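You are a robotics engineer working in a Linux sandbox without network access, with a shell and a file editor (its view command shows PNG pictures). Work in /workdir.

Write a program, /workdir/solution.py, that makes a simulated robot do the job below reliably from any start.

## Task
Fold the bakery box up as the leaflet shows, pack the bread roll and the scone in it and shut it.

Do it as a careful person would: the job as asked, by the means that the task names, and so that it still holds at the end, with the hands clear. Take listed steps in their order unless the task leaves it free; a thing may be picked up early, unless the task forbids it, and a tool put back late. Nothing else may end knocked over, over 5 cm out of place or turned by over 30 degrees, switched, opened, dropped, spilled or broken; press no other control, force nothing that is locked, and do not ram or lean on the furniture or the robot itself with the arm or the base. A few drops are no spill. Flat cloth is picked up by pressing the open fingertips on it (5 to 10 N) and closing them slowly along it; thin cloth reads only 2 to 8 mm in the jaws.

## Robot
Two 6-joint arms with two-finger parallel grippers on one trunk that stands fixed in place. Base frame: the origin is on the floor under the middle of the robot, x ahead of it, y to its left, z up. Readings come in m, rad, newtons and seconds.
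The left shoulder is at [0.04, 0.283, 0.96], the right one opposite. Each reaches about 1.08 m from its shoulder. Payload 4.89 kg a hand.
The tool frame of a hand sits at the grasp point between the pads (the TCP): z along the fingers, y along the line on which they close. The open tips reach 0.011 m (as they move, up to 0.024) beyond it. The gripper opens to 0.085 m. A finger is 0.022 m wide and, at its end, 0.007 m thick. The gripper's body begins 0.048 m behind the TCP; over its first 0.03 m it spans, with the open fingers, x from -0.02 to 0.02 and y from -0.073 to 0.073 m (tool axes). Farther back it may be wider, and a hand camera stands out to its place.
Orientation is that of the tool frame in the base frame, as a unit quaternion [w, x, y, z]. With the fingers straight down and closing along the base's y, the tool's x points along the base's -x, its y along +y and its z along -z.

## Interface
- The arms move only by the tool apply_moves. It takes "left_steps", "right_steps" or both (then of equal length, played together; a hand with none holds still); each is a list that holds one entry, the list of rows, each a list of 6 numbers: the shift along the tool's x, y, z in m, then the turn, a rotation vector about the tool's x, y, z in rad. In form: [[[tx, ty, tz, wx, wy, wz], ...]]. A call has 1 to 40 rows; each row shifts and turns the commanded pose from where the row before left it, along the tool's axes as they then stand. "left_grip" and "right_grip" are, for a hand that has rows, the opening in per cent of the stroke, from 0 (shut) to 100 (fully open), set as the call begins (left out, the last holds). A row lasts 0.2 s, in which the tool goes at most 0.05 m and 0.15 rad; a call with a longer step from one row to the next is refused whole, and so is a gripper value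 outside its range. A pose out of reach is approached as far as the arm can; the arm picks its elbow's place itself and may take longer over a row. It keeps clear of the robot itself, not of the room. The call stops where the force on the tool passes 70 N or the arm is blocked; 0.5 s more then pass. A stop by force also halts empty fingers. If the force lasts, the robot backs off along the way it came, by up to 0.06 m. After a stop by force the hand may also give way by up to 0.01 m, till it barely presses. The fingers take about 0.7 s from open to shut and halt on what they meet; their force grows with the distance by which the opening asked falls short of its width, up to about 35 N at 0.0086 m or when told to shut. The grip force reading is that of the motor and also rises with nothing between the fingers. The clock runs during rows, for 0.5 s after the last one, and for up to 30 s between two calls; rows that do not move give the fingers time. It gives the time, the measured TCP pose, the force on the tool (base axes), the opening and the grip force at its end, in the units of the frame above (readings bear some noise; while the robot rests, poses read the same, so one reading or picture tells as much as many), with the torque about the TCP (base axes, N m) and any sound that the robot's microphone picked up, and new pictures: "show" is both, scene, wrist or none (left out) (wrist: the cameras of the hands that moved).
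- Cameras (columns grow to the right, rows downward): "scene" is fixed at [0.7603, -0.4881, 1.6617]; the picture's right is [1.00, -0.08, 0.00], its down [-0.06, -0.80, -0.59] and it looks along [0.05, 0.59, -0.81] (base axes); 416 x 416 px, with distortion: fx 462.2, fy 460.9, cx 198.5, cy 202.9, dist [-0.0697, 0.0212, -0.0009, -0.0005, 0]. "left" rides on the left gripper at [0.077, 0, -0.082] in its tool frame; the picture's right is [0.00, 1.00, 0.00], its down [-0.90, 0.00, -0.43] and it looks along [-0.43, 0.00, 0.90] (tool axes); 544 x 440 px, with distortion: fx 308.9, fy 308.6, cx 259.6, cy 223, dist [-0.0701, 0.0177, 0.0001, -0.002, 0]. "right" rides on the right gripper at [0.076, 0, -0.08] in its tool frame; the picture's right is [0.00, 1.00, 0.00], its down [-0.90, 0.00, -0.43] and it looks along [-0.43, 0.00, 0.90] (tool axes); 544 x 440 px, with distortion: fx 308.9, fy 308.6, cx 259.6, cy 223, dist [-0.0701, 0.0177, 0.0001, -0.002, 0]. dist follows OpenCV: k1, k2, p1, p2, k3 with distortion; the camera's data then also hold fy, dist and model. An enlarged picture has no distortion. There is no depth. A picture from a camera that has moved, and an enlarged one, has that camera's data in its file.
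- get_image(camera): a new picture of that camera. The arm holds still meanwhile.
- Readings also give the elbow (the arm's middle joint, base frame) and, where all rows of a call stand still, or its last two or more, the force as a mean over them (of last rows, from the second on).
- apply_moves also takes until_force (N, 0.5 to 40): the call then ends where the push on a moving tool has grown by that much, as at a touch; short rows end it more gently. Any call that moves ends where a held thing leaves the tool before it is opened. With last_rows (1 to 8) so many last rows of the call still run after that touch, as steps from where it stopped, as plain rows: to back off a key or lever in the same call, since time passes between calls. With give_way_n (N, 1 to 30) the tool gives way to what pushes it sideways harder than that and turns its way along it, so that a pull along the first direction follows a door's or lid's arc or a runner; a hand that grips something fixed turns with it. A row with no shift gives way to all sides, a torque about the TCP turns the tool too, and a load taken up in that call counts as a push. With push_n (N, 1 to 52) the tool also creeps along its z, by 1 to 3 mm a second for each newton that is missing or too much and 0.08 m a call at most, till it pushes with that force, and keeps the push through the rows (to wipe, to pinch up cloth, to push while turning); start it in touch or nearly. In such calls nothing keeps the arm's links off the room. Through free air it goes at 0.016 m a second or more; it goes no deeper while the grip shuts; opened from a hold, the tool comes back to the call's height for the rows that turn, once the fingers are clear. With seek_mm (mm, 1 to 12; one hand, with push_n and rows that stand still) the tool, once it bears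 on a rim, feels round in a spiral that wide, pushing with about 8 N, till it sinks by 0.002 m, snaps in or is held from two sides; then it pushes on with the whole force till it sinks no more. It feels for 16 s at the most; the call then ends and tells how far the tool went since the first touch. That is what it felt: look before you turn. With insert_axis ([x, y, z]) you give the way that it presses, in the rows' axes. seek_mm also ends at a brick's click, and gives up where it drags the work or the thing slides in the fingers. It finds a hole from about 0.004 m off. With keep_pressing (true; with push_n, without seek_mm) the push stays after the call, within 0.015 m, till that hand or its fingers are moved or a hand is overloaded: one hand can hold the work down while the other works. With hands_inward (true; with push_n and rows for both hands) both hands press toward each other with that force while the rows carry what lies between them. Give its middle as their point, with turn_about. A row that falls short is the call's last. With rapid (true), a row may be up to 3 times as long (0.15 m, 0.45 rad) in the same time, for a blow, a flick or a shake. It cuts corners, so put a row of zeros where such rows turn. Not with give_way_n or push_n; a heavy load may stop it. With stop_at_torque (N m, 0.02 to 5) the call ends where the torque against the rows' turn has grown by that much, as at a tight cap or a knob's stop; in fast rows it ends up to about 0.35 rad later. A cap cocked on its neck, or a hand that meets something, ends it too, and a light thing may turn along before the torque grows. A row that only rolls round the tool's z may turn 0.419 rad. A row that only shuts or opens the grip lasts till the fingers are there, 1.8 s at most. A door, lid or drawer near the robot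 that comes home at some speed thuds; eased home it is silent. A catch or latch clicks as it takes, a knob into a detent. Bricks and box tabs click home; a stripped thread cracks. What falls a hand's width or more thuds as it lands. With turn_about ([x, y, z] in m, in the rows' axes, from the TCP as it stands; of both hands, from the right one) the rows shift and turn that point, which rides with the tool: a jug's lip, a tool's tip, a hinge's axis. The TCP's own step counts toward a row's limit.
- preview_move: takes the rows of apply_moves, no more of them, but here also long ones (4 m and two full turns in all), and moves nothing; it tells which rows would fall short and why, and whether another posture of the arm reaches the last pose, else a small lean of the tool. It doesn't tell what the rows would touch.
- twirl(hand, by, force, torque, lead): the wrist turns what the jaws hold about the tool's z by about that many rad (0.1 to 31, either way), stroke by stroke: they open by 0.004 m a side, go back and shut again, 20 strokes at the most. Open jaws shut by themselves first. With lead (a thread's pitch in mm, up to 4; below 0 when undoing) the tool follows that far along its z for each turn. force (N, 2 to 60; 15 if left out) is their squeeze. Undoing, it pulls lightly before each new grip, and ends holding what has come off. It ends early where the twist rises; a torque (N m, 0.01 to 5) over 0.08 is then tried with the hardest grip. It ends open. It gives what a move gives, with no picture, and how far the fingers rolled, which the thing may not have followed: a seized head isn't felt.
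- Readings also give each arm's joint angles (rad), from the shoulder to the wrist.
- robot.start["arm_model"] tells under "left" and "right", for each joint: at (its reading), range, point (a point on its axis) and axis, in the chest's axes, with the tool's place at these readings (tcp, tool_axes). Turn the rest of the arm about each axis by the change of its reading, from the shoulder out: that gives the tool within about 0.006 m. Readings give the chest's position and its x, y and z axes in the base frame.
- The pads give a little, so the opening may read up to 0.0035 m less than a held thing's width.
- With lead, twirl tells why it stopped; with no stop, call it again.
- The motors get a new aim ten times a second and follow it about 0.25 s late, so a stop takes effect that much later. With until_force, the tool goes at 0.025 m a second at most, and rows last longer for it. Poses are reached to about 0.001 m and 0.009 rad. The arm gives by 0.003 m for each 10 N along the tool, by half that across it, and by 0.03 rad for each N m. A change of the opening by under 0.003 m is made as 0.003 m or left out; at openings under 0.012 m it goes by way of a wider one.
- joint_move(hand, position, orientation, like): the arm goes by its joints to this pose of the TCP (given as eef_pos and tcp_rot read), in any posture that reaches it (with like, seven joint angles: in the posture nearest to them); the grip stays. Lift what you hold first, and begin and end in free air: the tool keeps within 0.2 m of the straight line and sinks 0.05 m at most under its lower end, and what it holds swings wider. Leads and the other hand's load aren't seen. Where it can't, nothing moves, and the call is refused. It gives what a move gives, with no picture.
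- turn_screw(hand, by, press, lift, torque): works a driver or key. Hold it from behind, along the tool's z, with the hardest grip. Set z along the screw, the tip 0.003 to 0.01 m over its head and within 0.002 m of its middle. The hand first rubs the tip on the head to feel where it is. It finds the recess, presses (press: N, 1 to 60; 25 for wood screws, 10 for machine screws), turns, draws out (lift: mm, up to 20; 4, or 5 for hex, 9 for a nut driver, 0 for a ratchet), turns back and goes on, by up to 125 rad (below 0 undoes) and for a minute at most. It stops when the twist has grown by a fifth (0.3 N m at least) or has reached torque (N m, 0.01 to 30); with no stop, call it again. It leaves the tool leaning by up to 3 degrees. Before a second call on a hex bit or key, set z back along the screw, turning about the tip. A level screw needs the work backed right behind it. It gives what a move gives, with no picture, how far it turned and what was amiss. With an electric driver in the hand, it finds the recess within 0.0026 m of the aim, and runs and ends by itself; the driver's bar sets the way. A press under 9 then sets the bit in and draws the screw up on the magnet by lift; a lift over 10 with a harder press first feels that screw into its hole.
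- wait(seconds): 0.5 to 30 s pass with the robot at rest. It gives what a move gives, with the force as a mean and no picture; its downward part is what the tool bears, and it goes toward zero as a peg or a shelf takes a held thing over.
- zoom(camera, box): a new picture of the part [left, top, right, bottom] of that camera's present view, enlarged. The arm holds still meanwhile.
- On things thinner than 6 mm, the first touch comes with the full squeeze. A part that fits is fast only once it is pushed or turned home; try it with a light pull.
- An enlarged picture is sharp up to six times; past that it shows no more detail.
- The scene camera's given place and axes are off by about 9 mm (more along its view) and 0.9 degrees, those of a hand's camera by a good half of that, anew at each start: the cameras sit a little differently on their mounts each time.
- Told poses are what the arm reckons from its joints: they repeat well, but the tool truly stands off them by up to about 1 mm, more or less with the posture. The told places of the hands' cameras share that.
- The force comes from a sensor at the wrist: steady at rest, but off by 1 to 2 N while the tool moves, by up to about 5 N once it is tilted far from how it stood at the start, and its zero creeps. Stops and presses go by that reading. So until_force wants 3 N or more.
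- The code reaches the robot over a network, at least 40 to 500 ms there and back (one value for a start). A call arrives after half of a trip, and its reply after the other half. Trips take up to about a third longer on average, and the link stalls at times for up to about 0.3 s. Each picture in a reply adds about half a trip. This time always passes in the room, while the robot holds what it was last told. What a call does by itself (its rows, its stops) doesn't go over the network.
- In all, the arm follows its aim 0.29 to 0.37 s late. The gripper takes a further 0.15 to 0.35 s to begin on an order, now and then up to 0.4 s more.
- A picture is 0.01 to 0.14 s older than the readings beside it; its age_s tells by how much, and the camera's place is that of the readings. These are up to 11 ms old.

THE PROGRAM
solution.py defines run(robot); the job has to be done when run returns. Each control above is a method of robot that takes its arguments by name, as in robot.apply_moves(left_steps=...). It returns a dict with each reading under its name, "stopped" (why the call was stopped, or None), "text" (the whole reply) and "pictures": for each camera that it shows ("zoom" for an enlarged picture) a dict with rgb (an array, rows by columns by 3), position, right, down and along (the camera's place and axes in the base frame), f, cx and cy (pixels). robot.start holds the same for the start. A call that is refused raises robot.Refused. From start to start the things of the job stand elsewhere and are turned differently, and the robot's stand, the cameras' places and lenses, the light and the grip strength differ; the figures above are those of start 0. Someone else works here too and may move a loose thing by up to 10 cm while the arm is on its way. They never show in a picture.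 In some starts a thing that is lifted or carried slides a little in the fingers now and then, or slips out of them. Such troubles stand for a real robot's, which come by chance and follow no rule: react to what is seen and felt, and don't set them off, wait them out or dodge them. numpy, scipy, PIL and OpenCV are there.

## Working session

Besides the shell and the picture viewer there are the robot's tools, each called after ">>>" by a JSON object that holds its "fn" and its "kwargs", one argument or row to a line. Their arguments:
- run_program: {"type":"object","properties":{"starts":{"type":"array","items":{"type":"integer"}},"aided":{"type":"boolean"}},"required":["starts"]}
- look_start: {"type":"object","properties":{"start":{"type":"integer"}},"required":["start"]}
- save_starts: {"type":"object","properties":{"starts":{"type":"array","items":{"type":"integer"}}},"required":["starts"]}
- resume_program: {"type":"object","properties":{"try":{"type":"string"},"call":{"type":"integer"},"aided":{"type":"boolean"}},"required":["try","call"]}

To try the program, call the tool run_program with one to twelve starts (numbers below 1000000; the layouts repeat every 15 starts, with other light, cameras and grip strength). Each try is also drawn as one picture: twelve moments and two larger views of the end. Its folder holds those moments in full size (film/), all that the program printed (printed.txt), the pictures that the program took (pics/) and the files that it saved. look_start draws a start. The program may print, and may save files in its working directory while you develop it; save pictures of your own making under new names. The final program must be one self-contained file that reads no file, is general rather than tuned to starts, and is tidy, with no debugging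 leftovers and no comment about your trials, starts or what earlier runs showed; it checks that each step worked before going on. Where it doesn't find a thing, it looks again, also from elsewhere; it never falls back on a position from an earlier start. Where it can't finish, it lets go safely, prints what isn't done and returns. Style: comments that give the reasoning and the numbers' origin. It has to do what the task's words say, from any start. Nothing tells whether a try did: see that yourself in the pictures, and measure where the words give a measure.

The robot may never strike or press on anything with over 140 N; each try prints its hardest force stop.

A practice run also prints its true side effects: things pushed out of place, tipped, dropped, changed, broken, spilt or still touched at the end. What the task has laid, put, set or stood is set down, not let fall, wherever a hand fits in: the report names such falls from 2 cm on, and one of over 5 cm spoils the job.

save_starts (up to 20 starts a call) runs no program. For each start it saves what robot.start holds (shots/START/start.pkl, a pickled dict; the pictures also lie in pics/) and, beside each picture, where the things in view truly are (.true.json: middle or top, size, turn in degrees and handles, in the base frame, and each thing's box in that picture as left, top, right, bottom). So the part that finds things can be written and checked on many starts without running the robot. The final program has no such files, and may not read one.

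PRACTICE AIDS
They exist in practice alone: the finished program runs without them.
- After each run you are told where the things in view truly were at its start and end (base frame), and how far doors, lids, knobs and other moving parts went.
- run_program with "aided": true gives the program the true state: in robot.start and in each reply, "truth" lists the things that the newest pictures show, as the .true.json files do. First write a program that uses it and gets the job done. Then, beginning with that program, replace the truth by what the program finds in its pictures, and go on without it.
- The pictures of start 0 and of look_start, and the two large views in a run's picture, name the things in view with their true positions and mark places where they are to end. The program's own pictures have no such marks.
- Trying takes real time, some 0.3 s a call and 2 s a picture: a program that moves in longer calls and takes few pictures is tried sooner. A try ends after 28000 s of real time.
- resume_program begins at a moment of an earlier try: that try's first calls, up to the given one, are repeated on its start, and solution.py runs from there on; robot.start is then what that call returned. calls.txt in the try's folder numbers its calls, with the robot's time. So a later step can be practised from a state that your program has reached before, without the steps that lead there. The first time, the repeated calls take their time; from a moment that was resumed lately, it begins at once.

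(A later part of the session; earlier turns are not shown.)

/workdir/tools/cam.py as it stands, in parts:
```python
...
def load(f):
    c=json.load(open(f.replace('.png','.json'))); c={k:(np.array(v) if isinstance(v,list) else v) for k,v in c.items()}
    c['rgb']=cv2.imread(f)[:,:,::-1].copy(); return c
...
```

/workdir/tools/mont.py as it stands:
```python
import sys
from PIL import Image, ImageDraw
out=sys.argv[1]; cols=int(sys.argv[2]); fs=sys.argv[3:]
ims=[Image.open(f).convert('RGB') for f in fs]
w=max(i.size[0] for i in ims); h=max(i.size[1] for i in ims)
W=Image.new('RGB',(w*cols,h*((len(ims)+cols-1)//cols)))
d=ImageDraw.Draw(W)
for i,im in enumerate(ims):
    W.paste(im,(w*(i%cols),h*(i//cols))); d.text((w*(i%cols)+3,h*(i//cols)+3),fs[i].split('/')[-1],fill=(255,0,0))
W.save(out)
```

View /tmp/m.png

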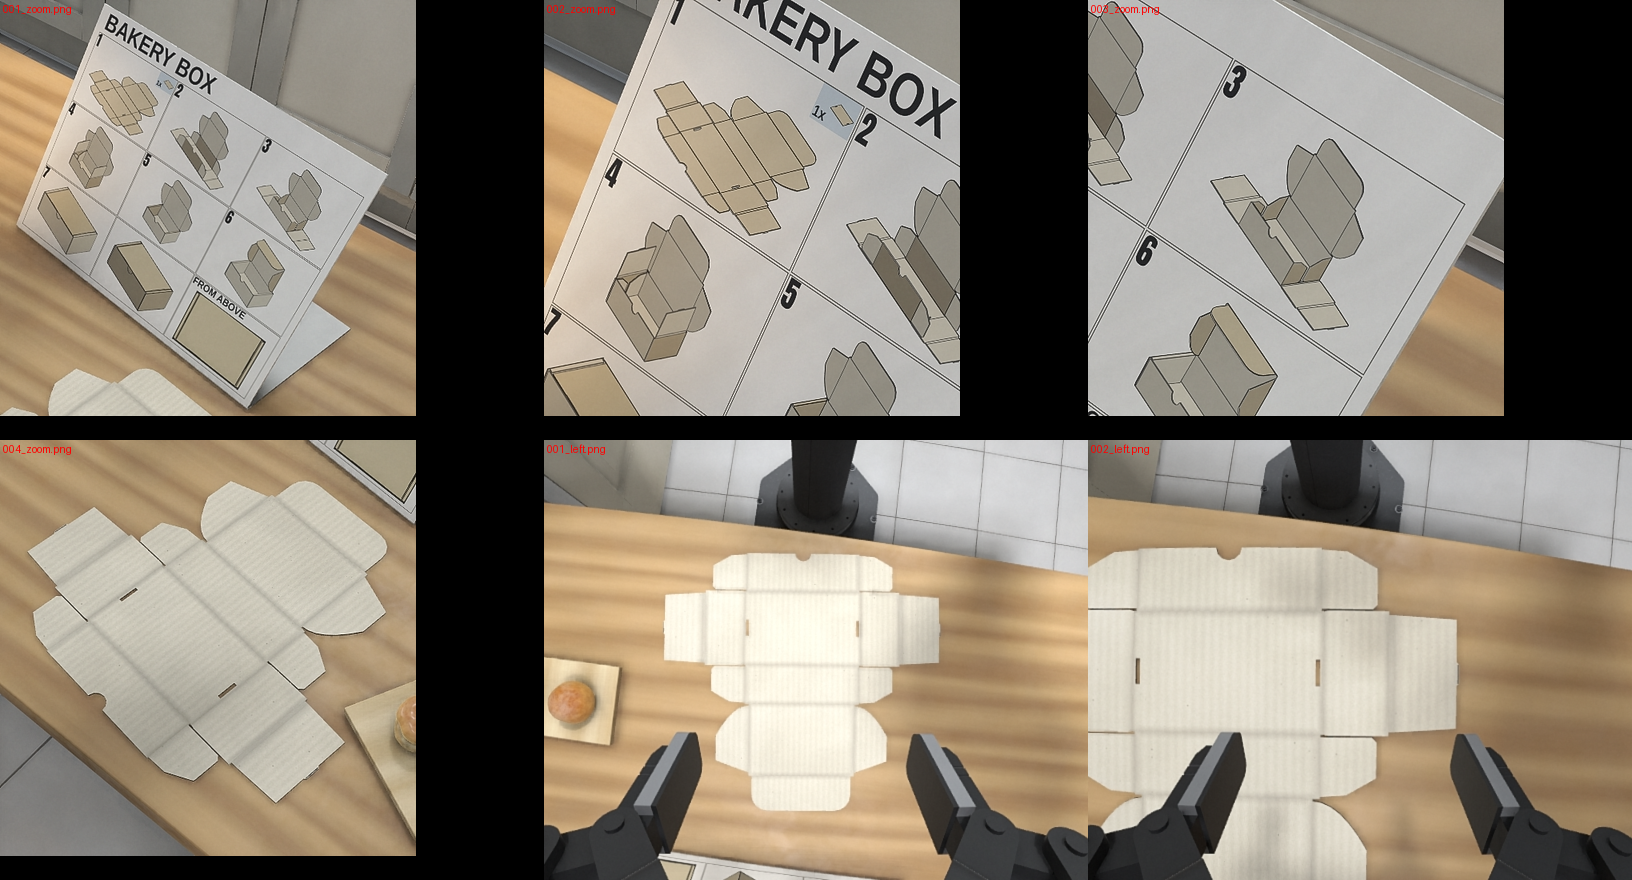

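```bash
cd /workdir
cat > dev/geo.py <<'EOF'
import numpy as np, cv2
from scipy.spatial.transform import Rotation as Rot
np.set_printoptions(precision=3, suppress=True, linewidth=200)
D = np.pi/180
def unit(v):
    v=np.asarray(v,float); return v/np.linalg.norm(v)
def pose(p,R=np.eye(3)):
    T=np.eye(4); T[:3,:3]=R; T[:3,3]=p; return T
def rot(axis,deg): return Rot.from_rotvec(unit(axis)*deg*D).as_matrix()
def turn(p,axis,deg):
    R=rot(axis,deg); p=np.asarray(p,float); return pose(p-R@p,R)
def ap(T,P): return np.asarray(P,float)@T[:3,:3].T+T[:3,3]
def frame(z,y=None,x=None):
    z=unit(z)
    if y is not None:
        y=np.asarray(y,float); y=unit(y-z*(y@z)); x=np.cross(y,z)
    else:
        x=np.asarray(x,float); x=unit(x-z*(x@z)); y=np.cross(z,x)
    return np.stack([x,y,z],1)
def interp(A,B,t):
    w=Rot.from_matrix(A[:3,:3].T@B[:3,:3]).as_rotvec()
    return pose(A[:3,3]*(1-t)+B[:3,3]*t, A[:3,:3]@Rot.from_rotvec(w*t).as_matrix())
def gap(A,B):
    return np.linalg.norm(A[:3,3]-B[:3,3]), Rot.from_matrix(A[:3,:3].T@B[:3,:3]).magnitude()
MID=0.75
def _panels():
    sym=lambda h:h+[(-x,y) for x,y in h[::-1]]
    P={'base':(None,None,None,sym([(80.7,-51),(80.7,51)])),
       'F':('base',(0,-51),(-1,0),sym([(0,-94),(7.8,-97.2),(11,-105),(78.4,-105),(78.4,-51)])),
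       'B':('base',(0,51),(1,0),sym([(78.4,51),(78.4,105.1)])),
       'lid':('B',(0,105.1),(1,0),sym([(72.6,105.1),(72.6,204.9)])),
       'tuck':('lid',(0,204.9),(1,0),sym([(68,204.9),(68,233.5),(65.3,243.5),(58,250.8),(48,253.5)]))}
    ear=[(78.4,52.5),(120,52.5),(124,56.5),(124,87),(100,101.5),(78.4,103)]
    for n,s in (('l',-1),('r',1)):
        m=lambda h,t=1:[(s*x,t*y) for x,y in h]
        P[n+'fe']=('F',(s*78.4,0),(0,-s),m(ear,-1)); P[n+'be']=('B',(s*78.4,0),(0,-s),m(ear))
        P[n+'ow']=('base',(s*80.7,0),(0,-s),m([(80.7,-50.5),(134.7,-50.5),(134.7,50.5),(80.7,50.5)]))
        P[n+'wt']=(n+'ow',(s*134.7,0),(0,-s),m([(134.7,-50.5),(139.5,-50.5),(139.5,50.5),(134.7,50.5)]))
        P[n+'iw']=(n+'wt',(s*139.5,0),(0,-s),m([(139.5,-48),(192,-45),(192,45),(139.5,48)]))
        P[n+'lw']=('lid',(s*72.6,0),(0,-s),m([(72.6,107),(79,109),(86,113),(94,119),(103,129),(117,150),(117,184),(72.6,200)]))
    return P
PANELS=_panels()
def folded(a):
    """panel name -> pose of its flat coordinates (z=0 mid-plane) in the box frame"""
    T={'base':pose([0,0,MID])}
    for k,(par,p,ax,_) in PANELS.items():
        if par: T[k]=T[par]@turn([*p,0],[*ax,0],a.get(k,0))
    return T
def ext(w): return np.interp(w,[0,17,34,51,68,85],[24.2,24.6,23.4,21,17.2,11.1])
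def tip(p,R,w=0,at=(0,0,0)):
    return pose(np.array(p,float)-R@(np.array(at,float)+[0,0,ext(w)]),R)
def corners(w=0,sides=(-1,1)):
    h=w/2
    return np.array([(x*a,s*(h+y),z) for s in sides for a in (-1,1) for x,y,z in ((11,0,0),(11,7,0),(7,13,-6))],float)
def touch(T,xy,R,w=0,gapmm=0,sides=(-1,1)):
    """tool pose whose fingertip touches the outer face of the panel with pose T, tip's middle over the flat point xy"""
    n=T[:3,2]; C=corners(w,sides); mid=np.array([0,np.mean(sides)*(w/2+3.5),0])
    reach=((C-mid)@R.T@n).max()
    return tip(ap(T,[*xy,-MID-reach-gapmm]),R,w,mid)
EOF
cat > dev/chk.py <<'EOF'
import pickle,sys
sys.path.insert(0,'/workdir/dev')
from geo import *
def gboxes(w):
    e=ext(w); h=w/2; o=np.interp(w,[0,85],[62,76]); B={}
    for s,n in ((-1,'-'),(1,'+')):
        f=lambda x,y0,y1,z0,z1:((-x,min(s*y0,s*y1),z0),(x,max(s*y0,s*y1),z1))
        B['pad'+n]=f(11,h,h+7,e-38,e); B['back'+n]=f(7,h+7,h+13,e-44,e-6); B['knuck'+n]=f(14,h,h+32,e-58,e-44)
        B['mid'+n]=f(20,h*0.5,(h+32+o)/2,-58,e-58); B['coup'+n]=f(20,0,o,-90,-55)
    B['palm']=((-20,-43,-78),(20,43,-50)); B['body']=((-36,-43,-103),(36,43,-78)); B['cyl']=((-37.5,-37.5,-200),(37.5,37.5,-103))
    B['wrist']=((-58,-58,-300),(58,58,-190))
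    B['sbox']=((-56,-18,-122),(-33,18,-86)); B['cam']=((63,-22,-118),(97,22,-70)); B['arm']=((30,-15,-125),(70,15,-100))
    return {k:np.array(v,float) for k,v in B.items()}
def _samp(poly):
    p=np.array(poly,np.float32); out=[]
    for a,b in zip(p,np.roll(p,-1,0)):
        n=int(np.linalg.norm(b-a)/2)+1; out+=[a+(b-a)*k/n for k in range(n)]
    for x in np.arange(p[:,0].min(),p[:,0].max(),3):
        for y in np.arange(p[:,1].min(),p[:,1].max(),3):
            if cv2.pointPolygonTest(p,(float(x),float(y)),False)>0: out.append((x,y))
    o=np.array(out); return np.c_[o,0*o[:,0]]
SAMP={k:_samp(v[3]) for k,v in PANELS.items()}
def sdf(P,b):
    q=np.abs(P-b.mean(0))-(b[1]-b[0])/2
    return np.linalg.norm(np.maximum(q,0),axis=1)+np.minimum(q.max(1),0)
def bpts(b,n=5):
    g=np.stack(np.meshgrid(*[np.linspace(b[0,i],b[1,i],n) for i in range(3)]),-1).reshape(-1,3); return g
def clear(T,w,a,edge=-15,other=None,lim=10,Tb=np.eye(4)):
    F=folded(a); I=np.linalg.inv(T); G=gboxes(w); out=[]
    for k in PANELS:
        P=ap(I@Tb@F[k],SAMP[k]); d={g:sdf(P,b).min()-MID for g,b in G.items()}
        g=min(d,key=d.get)
        if d[g]<lim: out.append((d[g],k,g))
    d={}
    for g,b in G.items():
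        P=ap(T,bpts(b)); q=np.c_[edge-P[:,1],P[:,2]]
        d[g]=(np.linalg.norm(np.maximum(q,0),axis=1)+np.minimum(q.max(1),0)).min()
    g=min(d,key=d.get)
    if d[g]<lim: out.append((d[g],'TABLE',g))
    if other is not None:
        d={}
        for g2,b2 in gboxes(other[1]).items():
            P=ap(I@other[0],bpts(b2))
            for g,b in G.items(): d[g+'/'+g2]=sdf(P,b).min()
        g=min(d,key=d.get)
        if d[g]<40: out.append((d[g],'HAND',g))
    return sorted(out)
def say(o): return ' '.join('%s:%s %.0f'%(k,g,d) for d,k,g in o)
class Arm:
    J=[0,1,3,4,5,6]
    def __init__(s,start,h):
        m=start['arm_model'][h]; c=np.array(start['chest position'])
        s.at=np.array(m['at'])[s.J]; s.rng=np.array(m['range'])[s.J]
        s.pt=(np.array(m['point'])[s.J]+c)*1000; s.ax=np.array([unit(a) for a in np.array(m['axis'])[s.J]])
        s.T0=pose((np.array(m['tcp'])+c)*1000,frame(m['tool_axes'][2],y=m['tool_axes'][1]))
    def links(s,q):
        M=np.eye(4); out=[]
        Rs=Rot.from_rotvec(s.ax*(q-s.at)[:,None]).as_matrix()
        for R,p in zip(Rs,s.pt):
            M=M@pose(p-R@p,R); out.append(M)
        return out
    def fk(s,q): return s.links(q)[-1]@s.T0
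    def pts(s,q): return np.array([ap(M,p) for M,p in zip(s.links(q),s.pt)])
    def ik(s,T,q=None,it=80):
        q=(s.at if q is None else q).copy()
        for _ in range(it):
            L=s.links(q); E=L[-1]@s.T0
            e=np.r_[T[:3,3]-E[:3,3],300*Rot.from_matrix(T[:3,:3]@E[:3,:3].T).as_rotvec()]
            if np.linalg.norm(e)<0.1: break
            a=np.array([M[:3,:3]@x for M,x in zip(L,s.ax)]); p=np.array([ap(M,x) for M,x in zip(L,s.pt)])
            Jm=np.r_[np.cross(a,E[:3,3]-p).T,300*a.T]
            d=Jm.T@np.linalg.solve(Jm@Jm.T+100*np.eye(6),e)
            q=q+d*min(1,0.3/np.abs(d).max()); q[:5]=np.clip(q[:5],s.rng[:5,0],s.rng[:5,1])
        return q,np.linalg.norm(e)
ST=pickle.load(open('/workdir/shots/14/start.pkl','rb'))
ARM={h:Arm(ST,h) for h in ('left','right')}
SITES={'near':pose([415,30,740],rot([0,0,1],-90)),'mid':pose([560,20,740],rot([0,0,1],-90)),'far':pose([670,0,740],rot([0,0,1],-90)),
       'diag':pose([620,15,740],rot([0,0,1],-45))}
def reach(h,Ts,sites=SITES):
    """joint ranges used along a path, per site"""
    for n,B in sites.items():
        q=None; Q=[]; E=0; Z=[]
        for T in Ts:
            q,e=ARM[h].ik(B@T,q)
            if not Q: q[5]=(q[5]+np.pi)%(2*np.pi)-np.pi
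            Q.append(q); E=max(E,e); Z.append(ARM[h].pts(q)[3:,2].min()-740)
        Q=np.array(Q)/D
        bad=E>1 or np.abs(Q[:,5]).max()>170 or np.abs(np.sin(Q[:,4]*D)).min()<0.35 or Q[:,2].max()>158 or Q[:,2].min()<20
        print('   %-4s %s err%.0f'%(n,'BAD' if bad else 'ok ',E),' '.join('q%d %.0f..%.0f'%(i+1,Q[:,i].min(),Q[:,i].max()) for i in range(6)),'wristz %.0f'%min(Z))
def draw(items,a,out,Tb=np.eye(4),views=((0,0),(90,0),(0,90),(35,25)),sc=1.1):
    """orthographic wire views; items = [(T,w)]"""
    ims=[]; F=folded(a)
    for az,el in views:
        V=rot([1,0,0],el-90)@rot([0,0,1],-az); im=np.full((440,520,3),255,np.uint8)
        pr=lambda P:np.int32(((P-[0,30,70])@V.T)[:,:2]*[sc,-sc]+[260,220])
        for k,v in PANELS.items(): cv2.polylines(im,[pr(ap(Tb@F[k],np.c_[v[3],np.zeros(len(v[3]))]))],True,(0,120,200),1,cv2.LINE_AA)
        for i,(T,w) in enumerate(items):
            for b in gboxes(w).values():
                cv2.polylines(im,[cv2.convexHull(pr(ap(T,bpts(b,2))))],True,[(200,0,0),(0,150,0),(0,0,200),(0,0,0)][i%4],1,cv2.LINE_AA)
        ims.append(im)
    cv2.imwrite(out,np.vstack([np.hstack(ims[i:i+2]) for i in range(0,len(ims),2)]))
EOF
cat > /tmp/t.py <<'EOF'
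import sys; sys.path.insert(0,'/workdir/dev')
from chk import *
for s,h in ((1,'right'),(-1,'left')):
  for cam in (1,-1):
    R=frame([-s*0.5,0,-0.866],x=[cam*s,0,0]); P=tip([s*163,3,1.5],R,68,at=(11*cam,0,0))
    print(h,cam,[say(clear(P,68,{'B':a})) for a in (0,90,146)]); reach(h,[P,turn([0,-15,0],[1,0,0],12)@P])
EOF
python3 /tmp/t.py; grep -v "^$" runs/014_start14/printed.txt | head -5; tail -3 runs/014_start14/calls.txt
```

```text
right 1 ['riw:pad- 0 TABLE:pad- 2', 'riw:pad- 0 TABLE:pad- 2', 'riw:pad- 0 TABLE:pad- 2']
   near ok  err0 q1 5..6 q2 25..28 q3 141..148 q4 169..191 q5 60..61 q6 -84..-83 wristz 145
   mid  ok  err0 q1 3..3 q2 33..33 q3 120..127 q4 154..174 q5 60..61 q6 -87..-87 wristz 145
   far  ok  err0 q1 0..0 q2 40..41 q3 102..110 q4 143..162 q5 60..60 q6 -90..-90 wristz 145
   diag ok  err0 q1 5..8 q2 51..56 q3 64..75 q4 100..115 q5 60..67 q6 -136..-131 wristz 145
right -1 ['riw:pad- 0 TABLE:pad+ 2', 'riw:pad- 0 TABLE:pad+ 2', 'riw:pad- 0 TABLE:pad+ 2']
   near ok  err0 q1 5..6 q2 25..28 q3 141..148 q4 169..191 q5 60..61 q6 96..97 wristz 145
   mid  ok  err0 q1 3..3 q2 33..33 q3 120..127 q4 154..174 q5 60..61 q6 93..93 wristz 145
   far  ok  err0 q1 0..0 q2 40..41 q3 102..110 q4 143..162 q5 60..60 q6 90..90 wristz 145
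   diag ok  err0 q1 5..8 q2 51..56 q3 64..75 q4 100..115 q5 60..67 q6 44..49 wristz 145
left 1 ['liw:pad- 0 TABLE:pad+ 2', 'liw:pad- 0 TABLE:pad+ 2', 'liw:pad- 0 TABLE:pad+ 2']
   near ok  err0 q1 -5..-4 q2 21..25 q3 145..152 q4 163..186 q5 59..60 q6 -96..-95 wristz 145
   mid  ok  err0 q1 -2..-2 q2 31..32 q3 122..129 q4 152..172 q5 60..60 q6 -92..-92 wristz 145
   far  ok  err0 q1 0..0 q2 40..41 q3 102..110 q4 143..162 q5 60..60 q6 -90..-90 wristz 145
   diag ok  err0 q1 10..17 q2 33..35 q3 137..137 q4 195..204 q5 74..85 q6 -31..-30 wristz 145
left -1 ['liw:pad- 0 TABLE:pad- 2', 'liw:pad- 0 TABLE:pad- 2', 'liw:pad- 0 TABLE:pad- 2']
   near ok  err0 q1 -5..-4 q2 21..25 q3 145..152 q4 163..186 q5 59..60 q6 84..85 wristz 145
   mid  ok  err0 q1 -2..-2 q2 31..32 q3 122..129 q4 152..172 q5 60..60 q6 88..88 wristz 145
   far  ok  err0 q1 0..0 q2 40..41 q3 102..110 q4 143..162 q5 60..60 q6 90..90 wristz 145
   diag ok  err0 q1 10..17 q2 33..35 q3 137..137 q4 195..204 q5 74..85 q6 149..150 wristz 145
zero  L 0.2 0.5 9.9 F 0.3 0.4 0.1 w85 R 434.4 -67.8 294.5 F 0.2 -0.2 -0.4 w85 |  | box 0 0 1 -83.0 0
press  L 0.3 -0.4 1.5 F -1.8 -1.6 9.7 w86 R 434.1 -68.1 294.6 F 0.2 -0.2 -0.5 w85 |  | box 0 0 1 -83.0 0
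dragged  L 0.6 2.0 1.3 F 0.1 3.5 7.7 w86 R 438.1 70.2 294.5 F 0.2 -0.2 -0.4 w85 |  | box 2 7 1 -89.0 0
zero p 25.4 -109.7 -16.1 F 0.4 -0.3 1.5 |  | box 0 0 1 -89.0 0
at 0 p 25.5 -100.7 9.1 F 0.2 -1.6 -0.7 | F13 | box 0 0 1 -89.0 0
24 70.2 s apply_moves
25 90.8 s wait
26 90.9 s get_image
```

```bash
cd /workdir; sed -i 's/(97,22,-70)/(97,22,-82)/' dev/chk.py; cat > /tmp/t.py <<'EOF'
import sys; sys.path.insert(0,'/workdir/dev')
from chk import *
s=-1
K=[(0,95,110,(0.77,0,0.64)),(30,88,100,(0.77,0.1,0.62)),(60,75,80,(0.74,0.3,0.6)),(90,55,50,(0.6,0.45,0.66)),(120,40,42,(0.45,0.3,0.84)),(146,35,42,(0.3,0.15,0.94))]
for cam in (-1,1):
  Ts=[]
  for a,x,r,t in K:
    R=frame([-s*t[0],-t[1],-t[2]],x=[0,cam,0])
    T=touch(folded({'B':a})['B'],(s*x,51+r),R) if a else tip([s*x,51+r,9],R)
    Ts.append(T); print(cam,a,say(clear(T,0,{'B':a or 20})))
  reach('left',Ts)
draw([(Ts[2],0)],{'B':60},'/tmp/d.png')
EOF
python3 /tmp/t.py
```

```text
-1 0 llw:back- -4 TABLE:back+ 3
-1 30 llw:pad- -4
-1 60 llw:mid- -10 lid:pad- 0
-1 90 lid:pad- 0 B:pad- 0 llw:pad+ 5 lbe:back+ 10
-1 120 B:pad+ 1 lid:pad- 3
-1 146 B:pad+ 0 lid:pad+ 2
   near ok  err0 q1 -5..18 q2 23..38 q3 110..124 q4 110..153 q5 40..71 q6 -23..16 wristz 115
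   mid  ok  err0 q1 -3..15 q2 35..49 q3 83..101 q4 97..140 q5 40..71 q6 -21..13 wristz 115
   far  ok  err0 q1 -1..14 q2 46..60 q3 55..80 q4 83..129 q5 39..71 q6 -19..12 wristz 115
   diag ok  err0 q1 -7..15 q2 34..47 q3 108..124 q4 153..208 q5 40..74 q6 37..61 wristz 115
1 0 llw:back+ -4 TABLE:back- 3
1 30 llw:pad+ -4
1 60 llw:mid+ -10 lid:pad+ 0
1 90 lid:pad+ 0 B:pad+ 0 llw:pad- 5 lbe:back- 10
1 120 B:pad- 1 lid:pad+ 3
1 146 B:pad- 0 lid:pad- 2
   near BAD err0 q1 -5..18 q2 23..38 q3 110..124 q4 110..153 q5 40..71 q6 157..196 wristz 115
   mid  BAD err0 q1 -3..15 q2 35..49 q3 83..101 q4 97..140 q5 40..71 q6 159..193 wristz 115
   far  BAD err0 q1 -1..14 q2 46..60 q3 55..80 q4 83..129 q5 39..71 q6 161..192 wristz 115
   diag ok  err0 q1 -7..15 q2 34..47 q3 108..124 q4 153..208 q5 40..74 q6 -143..-119 wristz 115
```

```bash
cd /workdir; cat > dev/rt.py <<'EOF'
def row(A,B):
    M=np.linalg.inv(A)@B
    return [float(v) for v in np.r_[M[:3,3]/1000,Rot.from_matrix(M[:3,:3]).as_rotvec()]]
class Arm:
    J=[0,1,3,4,5,6]
    def __init__(s,start,h):
        m=start['arm_model'][h]; c=np.array(start['chest position'])
        s.at=np.array(m['at'])[s.J]; s.rng=np.array(m['range'])[s.J]
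        s.pt=(np.array(m['point'])[s.J]+c)*1000; s.ax=np.array([unit(a) for a in np.array(m['axis'])[s.J]])
        s.T0=pose((np.array(m['tcp'])+c)*1000,frame(m['tool_axes'][2],y=m['tool_axes'][1]))
    def links(s,q):
        M=np.eye(4); out=[]
        Rs=Rot.from_rotvec(s.ax*(q-s.at)[:,None]).as_matrix()
        for R,p in zip(Rs,s.pt):
            M=M@pose(p-R@p,R); out.append(M)
        return out
    def fk(s,q): return s.links(q)[-1]@s.T0
    def ik(s,T,q,it=80):
        q=q.copy()
        for _ in range(it):
            L=s.links(q); E=L[-1]@s.T0
            e=np.r_[T[:3,3]-E[:3,3],300*Rot.from_matrix(T[:3,:3]@E[:3,:3].T).as_rotvec()]
            if np.linalg.norm(e)<0.1: break
            a=np.array([M[:3,:3]@x for M,x in zip(L,s.ax)]); p=np.array([ap(M,x) for M,x in zip(L,s.pt)])
            Jm=np.r_[np.cross(a,E[:3,3]-p).T,300*a.T]
            d=Jm.T@np.linalg.solve(Jm@Jm.T+100*np.eye(6),e)
            q=q+d*min(1,0.3/np.abs(d).max()); q[:5]=np.clip(q[:5],s.rng[:5,0],s.rng[:5,1]); q[5]=(q[5]+np.pi)%(2*np.pi)-np.pi
        return q,np.linalg.norm(e)
HAND={-1:'left',1:'right'}
SH={'front wall':'F','back wall':'B','lid':'lid','tuck flap':'tuck'}
def short(k): return SH.get(k) or ''.join(w[0] for w in k.split())
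class Bot:
    """hands are -1 (left), +1 (right); poses in mm, box frame s.B"""
    def __init__(s,robot):
        s.r=robot; s.last=robot.start; s.truth={}; s.B=np.eye(4); s.w={}
        st=robot.start if 'arm_model' in robot.start else __import__('pickle').load(open('/workdir/shots/14/start.pkl','rb'))
        s.arm={h:Arm(st,HAND[h]) for h in HAND}
        s.note(robot.start); s.C={h:s.base(h) for h in HAND}
        if 'arm_model' not in robot.start:
            S=__import__('pickle').load(open('/workdir/dev/state.pkl','rb')); s.C=S['C']; s.B=S['B']; s.truth={**S['truth'],**s.truth}
    def save(s,name):
        __import__('pickle').dump({'C':s.C,'B':s.B,'truth':s.truth},open(name+'.pkl','wb'))
        print('== saved',name,'t=%.1f'%s.last['time_s'])
    def note(s,rep):
        if 'left_eef_pos' in rep: s.last=rep
        t=rep.get('truth')
        if t:
            for th in (t['things'] if isinstance(t,dict) else t): s.truth[th['name']]=th
        for l in rep.get('text','').split('\n'):
            if any(k in l.lower() for k in ('click','thud','crack','sound','heard','slip','left the')): print('   !!',l[:200])
        return rep
    def base(s,h):
        q=s.last[HAND[h]+'_tcp_rot']
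        return pose(np.array(s.last[HAND[h]+'_eef_pos'])*1000,Rot.from_quat([q[1],q[2],q[3],q[0]]).as_matrix())
    def T(s,h): return np.linalg.inv(s.B)@s.base(h)
    def aim(s,h): return np.linalg.inv(s.B)@s.C[h]
    def F(s,h): return s.B[:3,:3].T@np.array(s.last.get(HAND[h]+'_mean force',s.last[HAND[h]+'_contact_force']))
    def W(s,h): return s.last[HAND[h]+'_gripper_width']*1000
    def go(s,paths,step=40,turn=0.13,grip={},hold=0,**kw):
        paths={h:[s.B@T for T in (p if isinstance(p,list) else [p])] for h,p in paths.items()}
        n=max(len(p) for p in paths.values())
        cur={h:s.C[h] for h in paths}; seq={h:[] for h in paths}
        for i in range(n):
            tg={h:p[min(i,len(p)-1)] for h,p in paths.items()}
            k=1
            for h in paths:
                d,a=gap(cur[h],tg[h]); k=max(k,int(np.ceil(d/step)),int(np.ceil(a/turn)))
            for h in paths:
                seq[h]+=[interp(cur[h],tg[h],(j+1)/k) for j in range(k)]; cur[h]=tg[h]
        for h in paths: seq[h]+=[cur[h]]*hold
        N=len(seq[h]); i=0
        while i<N:
            a=dict(kw)
            if i+40<N: a.pop('show',None)
            for h in paths:
                P=[s.C[h]]+seq[h][i:i+40]; s.C[h]=P[-1]
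                a[HAND[h]+'_steps']=[[row(P[j],P[j+1]) for j in range(len(P)-1)]]
                if h in grip: a[HAND[h]+'_grip']=grip[h]/0.85
            rep=s.note(s.r.apply_moves(**a)); i+=40
            if rep['stopped']:
                if 'as much as was asked' not in rep['stopped']: print('   stopped:',rep['stopped'])
                for h in HAND: s.C[h]=s.base(h)
                break
        for h in paths:
            d,a=gap(s.base(h),s.C[h])
            if (d>4 and np.linalg.norm(s.F(h))<4) or a>0.04: print('   OFF',h,round(d,1),round(a,3),[l for l in rep['text'].split(chr(10)) if ': [' not in l and len(l)>40])
        return rep
    def travel(s,goals,**kw):
        out={}
        for h,T in goals.items():
            A=s.arm[h]; q0=np.array(s.last[HAND[h]+'_joint angles'])[Arm.J]; q1,e=A.ik(s.B@T,q0)
            if e>1 or abs(q1[5])>3.04: print('   travel: bad ik',h,q1,e)
            T0=s.aim(h); n=max(1,int(np.abs(q1-q0)[3:].max()/0.5)+1)
            out[h]=(T0,T,q0,q1,n)
        n=max(o[4] for o in out.values()); Ri=s.B[:3,:3].T
        return s.go({h:[pose(T0[:3,3]+(T[:3,3]-T0[:3,3])*k/n,Ri@s.arm[h].fk(q0+(q1-q0)*k/n)[:3,:3]) for k in range(1,n)]+[T] for h,(T0,T,q0,q1,_) in out.items()},**kw)
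    def grip(s,h,w,hold=4,**kw): return s.go({h:s.aim(h)},grip={h:w},hold=hold,**kw)
    def wait(s,t): return s.note(s.r.wait(seconds=t))
    def truebox(s):
        b=s.truth['bakery box']
        return pose([b['centre'][0]*1000,b['centre'][1]*1000,740],rot([0,0,1],b['yaw']))
    def angles(s):
        return {short(k[11:]):v['now'] for k,v in s.truth.items() if 'now' in v}
    def rep(s,tag,*hs):
        bx=s.truth['bakery box']; c=ap(np.linalg.inv(s.B),np.array(bx['centre'])*1000)
        f=lambda v,n=1:' '.join('%.*f'%(n,x) for x in v)
        t=''.join(' %s[%s] F[%s] w%.1f'%(HAND[h][0].upper(),f(ap(s.T(h),[0,0,ext(s.W(h))]),0),f(s.F(h)),s.W(h)) for h in hs)
        print(tag+t,'|',' '.join('%s%.0f'%(k,v) for k,v in sorted(s.angles().items()) if abs(v)>1),'| box',f(c,0),'y%.0f'%(bx['yaw']-np.arctan2(s.B[1,0],s.B[0,0])/D),'t%s'%bx['tilt'],flush=True)
    def snap(s,half=190,at=(0,20,50)):
        c=s.r.start.get('pictures',{}).get('scene') or __import__('pickle').load(open('/workdir/shots/14/start.pkl','rb'))['pictures']['scene']
        d=ap(s.B,at)/1000-c['position']; z=d@c['along']; u=c['cx']+c['f']*(d@c['right'])/z; v=c['cy']+c['f']*(d@c['down'])/z; r=c['f']*half/1000/z
        s.note(s.r.zoom(camera='scene',box=[int(max(0,u-r)),int(max(0,v-r)),int(min(415,u+r)),int(min(415,v+r))]))
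def shift(T,x=0,y=0,z=0): return pose([x,y,z])@T
EOF
cat > dev/ops.py <<'EOF'
EDGE=-15
def lean(s,t,x=(0,-1,0)):
    """tool whose body lies toward t (x mirrored for side s) from its tip"""
    return frame([-s*t[0],-t[1],-t[2]],x=[s*x[0],x[1],x[2]])
def drag(b,h,goal):
    R=frame([0,0,-1],x=[0,-1,0])
    for k in range(3):
        b.B=b.truebox(); G=np.linalg.inv(b.B)@goal; d,a=gap(G,np.eye(4))
        if d<2.5 and a<1.5*D: break
        b.travel({h:tip([0,10,15],R,85)},grip={h:85})
        P=tip([0,10,1.5-6],R,85); b.go({h:P},step=5,hold=1); b.rep('pressed',h)
        b.go({h:G@P},step=10,turn=0.04,hold=1); b.rep('dragged',h)
        b.go({h:shift(G@P,z=25)})
    b.B=b.truebox()
def pin_pose(s,z=0):
    return tip([s*163,3,1.5+z],lean(s,(0.5,0,0.866),(-1,0,0)),68,at=(-11,0,0))
def back_wall(b):
    s=-1; R0=lean(s,(0.77,0,0.64))
    b.go({s:shift(b.aim(s),z=80)})
    b.travel({1:pin_pose(1,60),s:tip([s*150,160,90],R0)},grip={1:68,s:0})
    b.go({1:pin_pose(1,8),s:tip([s*150,160,10],R0)})
    b.go({1:pin_pose(1,0)},step=4)
    rock=lambda a:turn([0,EDGE,0],[1,0,0],a)@pin_pose(1)
    b.go({1:[rock(a) for a in np.linspace(0,18,10)]},hold=2); b.rep('rocked',1); b.snap()
    b.go({s:tip([s*97,160,10],R0)},step=10,hold=2); b.rep('under',s)
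    b.go({s:tip([s*92,158,25],R0)},step=10,hold=2); b.rep('up',s)
    b.go({1:[rock(a) for a in np.linspace(18,0,10)]+[pin_pose(1,-4),pin_pose(1,-8)]},hold=2); b.rep('pinned',1,s); b.snap()
    K=np.array([(20,90,105,0.77,0.05,0.63),(30,88,100,0.77,0.1,0.62),(60,75,80,0.74,0.35,0.57),(90,55,50,0.6,0.45,0.66),(120,40,42,0.45,0.3,0.84),(146,35,42,0.3,0.15,0.94)])
    def P(a):
        k=[np.interp(a,K[:,0],K[:,i]) for i in range(6)]
        return touch(folded({'B':a})['B'],(s*k[1],51+k[2]),lean(s,k[3:]))
    a0=25
    for a1 in (30,45,60,75,90,105,120,135,146):
        b.go({s:[P(a) for a in np.linspace(a0,a1,4)]},step=10,hold=2); b.rep('B %d'%a1,s); a0=a1
        if a1 in (60,146): b.snap()
    b.wait(12); b.rep('dwelt',s)
    b.go({s:[P(a) for a in np.linspace(146,80,10)]},step=15,hold=2); b.rep('released',s)
    b.go({s:shift(b.aim(s),s*100,10,40)}); b.rep('away',1); b.snap()
EOF
cat > dev/main.py <<'EOF'
def run(robot):
    b=Bot(robot)
    drag(b,-1,pose([402+15,30,740],rot([0,0,1],-91))); b.save('dragged')
    back_wall(b); b.save('back')
EOF
cat > mk.sh <<'EOF'
#!/bin/bash
cd /workdir; cat dev/geo.py dev/rt.py dev/ops.py dev/main.py > solution.py; python3 -c "import solution"
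EOF
chmod +x mk.sh; ./mk.sh
```

```text
(no output)
```

>>> {"fn": "run_program", "kwargs": {
  "starts": [14],
  "aided": true
}}

```text
start 14: the program ran to its end; ended at 78 s after 37 calls; force stops 0; side effects: rollbox right side is still touched; rollbox right back ear is still touched; picture: runs/017_start14/film.png
truly, at the start (base frame, m): bakery box middle [0.537, 0.013, 0.741], turned -83.0 degrees; bread roll middle [0.679, -0.282, 0.768], turned -90.0 degrees; bakery box inside top [0.541, 0.014, 0.742], turned -83.0 degrees; scone middle [0.679, -0.378, 0.768], turned -90.0 degrees; bakery box left wall top middle [0.521, 0.149, 0.741], turned to -0.0 degrees (shut 90.0, open 0.0); bakery box left outer wall middle [0.524, 0.12, 0.741], turned to -0.0 degrees (shut 90.0, open 0.0); bakery box left inner wall middle [0.517, 0.178, 0.741], turned to -0.0 degrees (shut 90.0, open 0.0); bakery box left back ear middle [0.601, 0.122, 0.741], turned to 0.0 degrees (shut 90.0, open 0.0); bakery box left front ear middle [0.45, 0.104, 0.741], turned to -0.0 degrees (shut 90.0, open 0.0); bakery box back wall middle [0.615, 0.022, 0.741], turned to -0.0 degrees (shut 90.0, open 0.0); bakery box left lid wing middle [0.681, 0.124, 0.741], turned to 0.0 degrees (shut 90.0, open 0.0); bakery box front wall middle [0.46, 0.004, 0.741], turned to 0.0 degrees (shut 90.0, open 0.0); bakery box lid middle [0.691, 0.032, 0.741], turned to -0.0 degrees (shut 90.0, open 0.0); bakery box right back ear middle [0.625, -0.078, 0.741], turned to 0.0 degrees (shut 90.0, open 0.0); bakery box right outer wall middle [0.55, -0.094, 0.741], turned to -0.0 degrees (shut 90.0, open 0.0); bakery box tuck flap middle [0.764, 0.041, 0.741], turned to -0.0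 degrees (shut 90.0, open 0.0)
truly, at the end (base frame, m): bakery box middle [0.378, -0.028, 0.741], turned -82.0 degrees; bread roll middle [0.679, -0.282, 0.768], turned -90.0 degrees; bakery box inside top [0.381, -0.027, 0.742], turned -82.0 degrees; scone middle [0.679, -0.378, 0.768], turned -90.0 degrees; bakery box right outer wall middle [0.392, -0.135, 0.741], turned to 0.0 degrees (shut 90.0, open 0.0); bakery box right wall top middle [0.396, -0.164, 0.741], turned to 0.3 degrees (shut 90.0, open 0.0); bakery box right back ear middle [0.467, -0.117, 0.744], turned to 5.2 degrees (shut 90.0, open 0.0); bakery box right inner wall middle [0.4, -0.192, 0.741], turned to 0.0 degrees (shut 90.0, open 0.0); bakery box right front ear middle [0.315, -0.137, 0.741], turned to 0.0 degrees (shut 90.0, open 0.0); bakery box back wall middle [0.455, -0.017, 0.743], turned to 3.1 degrees (shut 90.0, open 0.0); bakery box right lid wing middle [0.545, -0.098, 0.747], turned to 1.4 degrees (shut 90.0, open 0.0); bakery box front wall middle [0.301, -0.038, 0.741], turned to 0.1 degrees (shut 90.0, open 0.0); bakery box left lid wing middle [0.52, 0.085, 0.747], turned to 1.1 degrees (shut 90.0, open 0.0); bakery box lid middle [0.531, -0.007, 0.746], turned to -0.6 degrees (shut 90.0, open 0.0); bakery box left back ear middle [0.44, 0.076, 0.758], turned to 43.8 degrees (shut 90.0, open 0.0); bakery box left inner wall middle [0.355, 0.137, 0.741], turned to -0.0 degrees (shut 90.0, open 0.0)
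truly, parts that move: bakery box left wall top turns from 90 (shut) to 0 (open) degrees: -0 at the start, -0 to -0 on the way, 0 at the end; bakery box left outer wall turns from 90 (shut) to 0 (open) degrees: -0 at the start, -0.3 to 0.1 on the way, -0.3 at the end; bakery box left inner wall turns from 90 (shut) to 0 (open) degrees: -0 at the start, -0 to -0 on the way, -0 at the end; bakery box left back ear turns from 90 (shut) to 0 (open) degrees: 0 at the start, 0 to 76.6 on the way, 43.8 at the end; bakery box left front ear turns from 90 (shut) to 0 (open) degrees: -0 at the start, -0 to 0.1 on the way, 0.1 at the end; bakery box back wall turns from 90 (shut) to 0 (open) degrees: -0 at the start, -1.6 to 16.3 on the way, 3.1 at the end; bakery box left lid wing turns from 90 (shut) to 0 (open) degrees: 0 at the start, -0.1 to 2.9 on the way, 1.1 at the end; bakery box front wall turns from 90 (shut) to 0 (open) degrees: 0 at the start, 0 to 0.1 on the way, 0.1 at the end
pressed L[0 10 1] F[-2.5 -3.8 14.5] w85.6 |  | box -0 0 1 y0 t0
dragged L[-29 -105 -0] F[0.6 2.2 9.1] w88.1 |  | box -26 -107 1 y-8 t0
   !! stopped in row 1 (left hand): the held thing left the tool; the commanded pose is now the measured one
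   stopped: stopped in row 1 (left hand): the held thing left the tool; the commanded pose is now the measured one
pressed L[0 10 1] F[-2.4 -2.9 15.3] w85.6 |  | box 0 0 1 y0 t0
dragged L[-2 3 1] F[1.0 5.0 12.5] w85.9 |  | box -1 -7 1 y0 t0
pressed L[0 10 1] F[-2.4 -3.7 16.4] w85.6 |  | box 0 0 1 y0 t0
dragged L[-0 10 1] F[2.4 2.9 14.1] w85.6 |  | box 0 0 1 y0 t0
== saved dragged t=19.2
rocked R[153 -1 13] F[-1.0 -0.4 2.5] w68.4 |  | box 0 -2 6 y0 t17
under L[-97 161 10] F[-0.5 -0.8 -0.4] w0.0 | B-2 | box 1 -1 6 y0 t17
up L[-93 158 25] F[-0.1 -1.5 -0.9] w0.0 | llw1 row1 | box 2 -1 9 y-1 t18
pinned R[153 3 7] F[-2.1 -3.7 23.9] w70.3 L[-93 158 25] F[0.1 -1.5 -1.1] w0.0 | llw2 rbe2 riw4 row4 rwt4 | box 4 0 27 y-1 t13
B 30 L[-89 146 36] F[0.4 -1.6 -1.0] w0.0 | llw3 rbe2 riw5 row5 rwt5 | box 5 0 33 y-1 t16
B 45 L[-82 125 53] F[0.0 -1.6 -0.5] w0.0 | llw3 rbe2 riw7 row6 rwt7 | box 8 0 40 y-1 t19
B 60 L[-76 104 64] F[-1.4 2.2 0.3] w0.0 | llw1 rbe2 riw8 row7 rwt8 | box 9 -3 46 y0 t22
B 75 L[-67 82 61] F[-4.1 3.2 1.6] w0.0 | B9 lbe20 llw1 rbe9 riw4 row13 rwt5 | box 8 -5 41 y1 t23
B 90 L[-61 66 55] F[-18.4 7.4 8.5] w0.0 | B6 lbe40 llw1 rbe24 row26 | box 13 -14 36 y3 t26
B 105 L[-56 54 53] F[-24.6 7.5 11.1] w0.0 | B7 lbe49 llw1 rbe22 row24 | box 23 -24 34 y6 t24
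B 120 L[-46 42 46] F[-23.0 5.6 9.5] w0.0 | B10 lbe61 llw1 rbe16 row20 | box 40 -34 28 y8 t20
B 135 L[-39 29 38] F[-10.8 2.1 4.0] w0.0 | B14 lbe71 llw1 rbe12 row17 | box 54 -44 23 y12 t16
B 146 L[-37 21 31] F[-7.9 1.5 2.7] w0.0 | B16 lbe77 llw1 rbe9 row14 | box 62 -50 18 y13 t13
dwelt L[-37 21 31] F[-7.2 1.0 2.4] w0.0 | B16 lbe77 llw1 rbe9 row13 | box 62 -50 18 y13 t13
released L[-62 74 57] F[0.2 -1.7 0.2] w0.0 | B3 lbe44 llw1 rbe5 rlw1 | box 57 -40 1 y9 t0
away R[154 3 2] F[-0.8 0.9 5.9] w71.6 | B3 lbe44 llw1 rbe5 rlw1 | box 57 -40 1 y9 t0
== saved back t=78.0
```

```bash
cd /workdir; ls runs/017_start14 runs/017_start14/pics; python3 tools/mont.py /tmp/m.png 3 runs/017_start14/pics/*zoom.png
```

```text
runs/017_start14:
back.pkl
calls.txt
dragged.pkl
film
film.png
pics
printed.txt
solution.py

runs/017_start14/pics:
000_left.json
000_left.png
000_right.json
000_right.png
000_scene.json
000_scene.png
023_zoom.json
023_zoom.png
028_zoom.json
028_zoom.png
033_zoom.json
033_zoom.png
042_zoom.json
042_zoom.png
047_zoom.json
047_zoom.png
```

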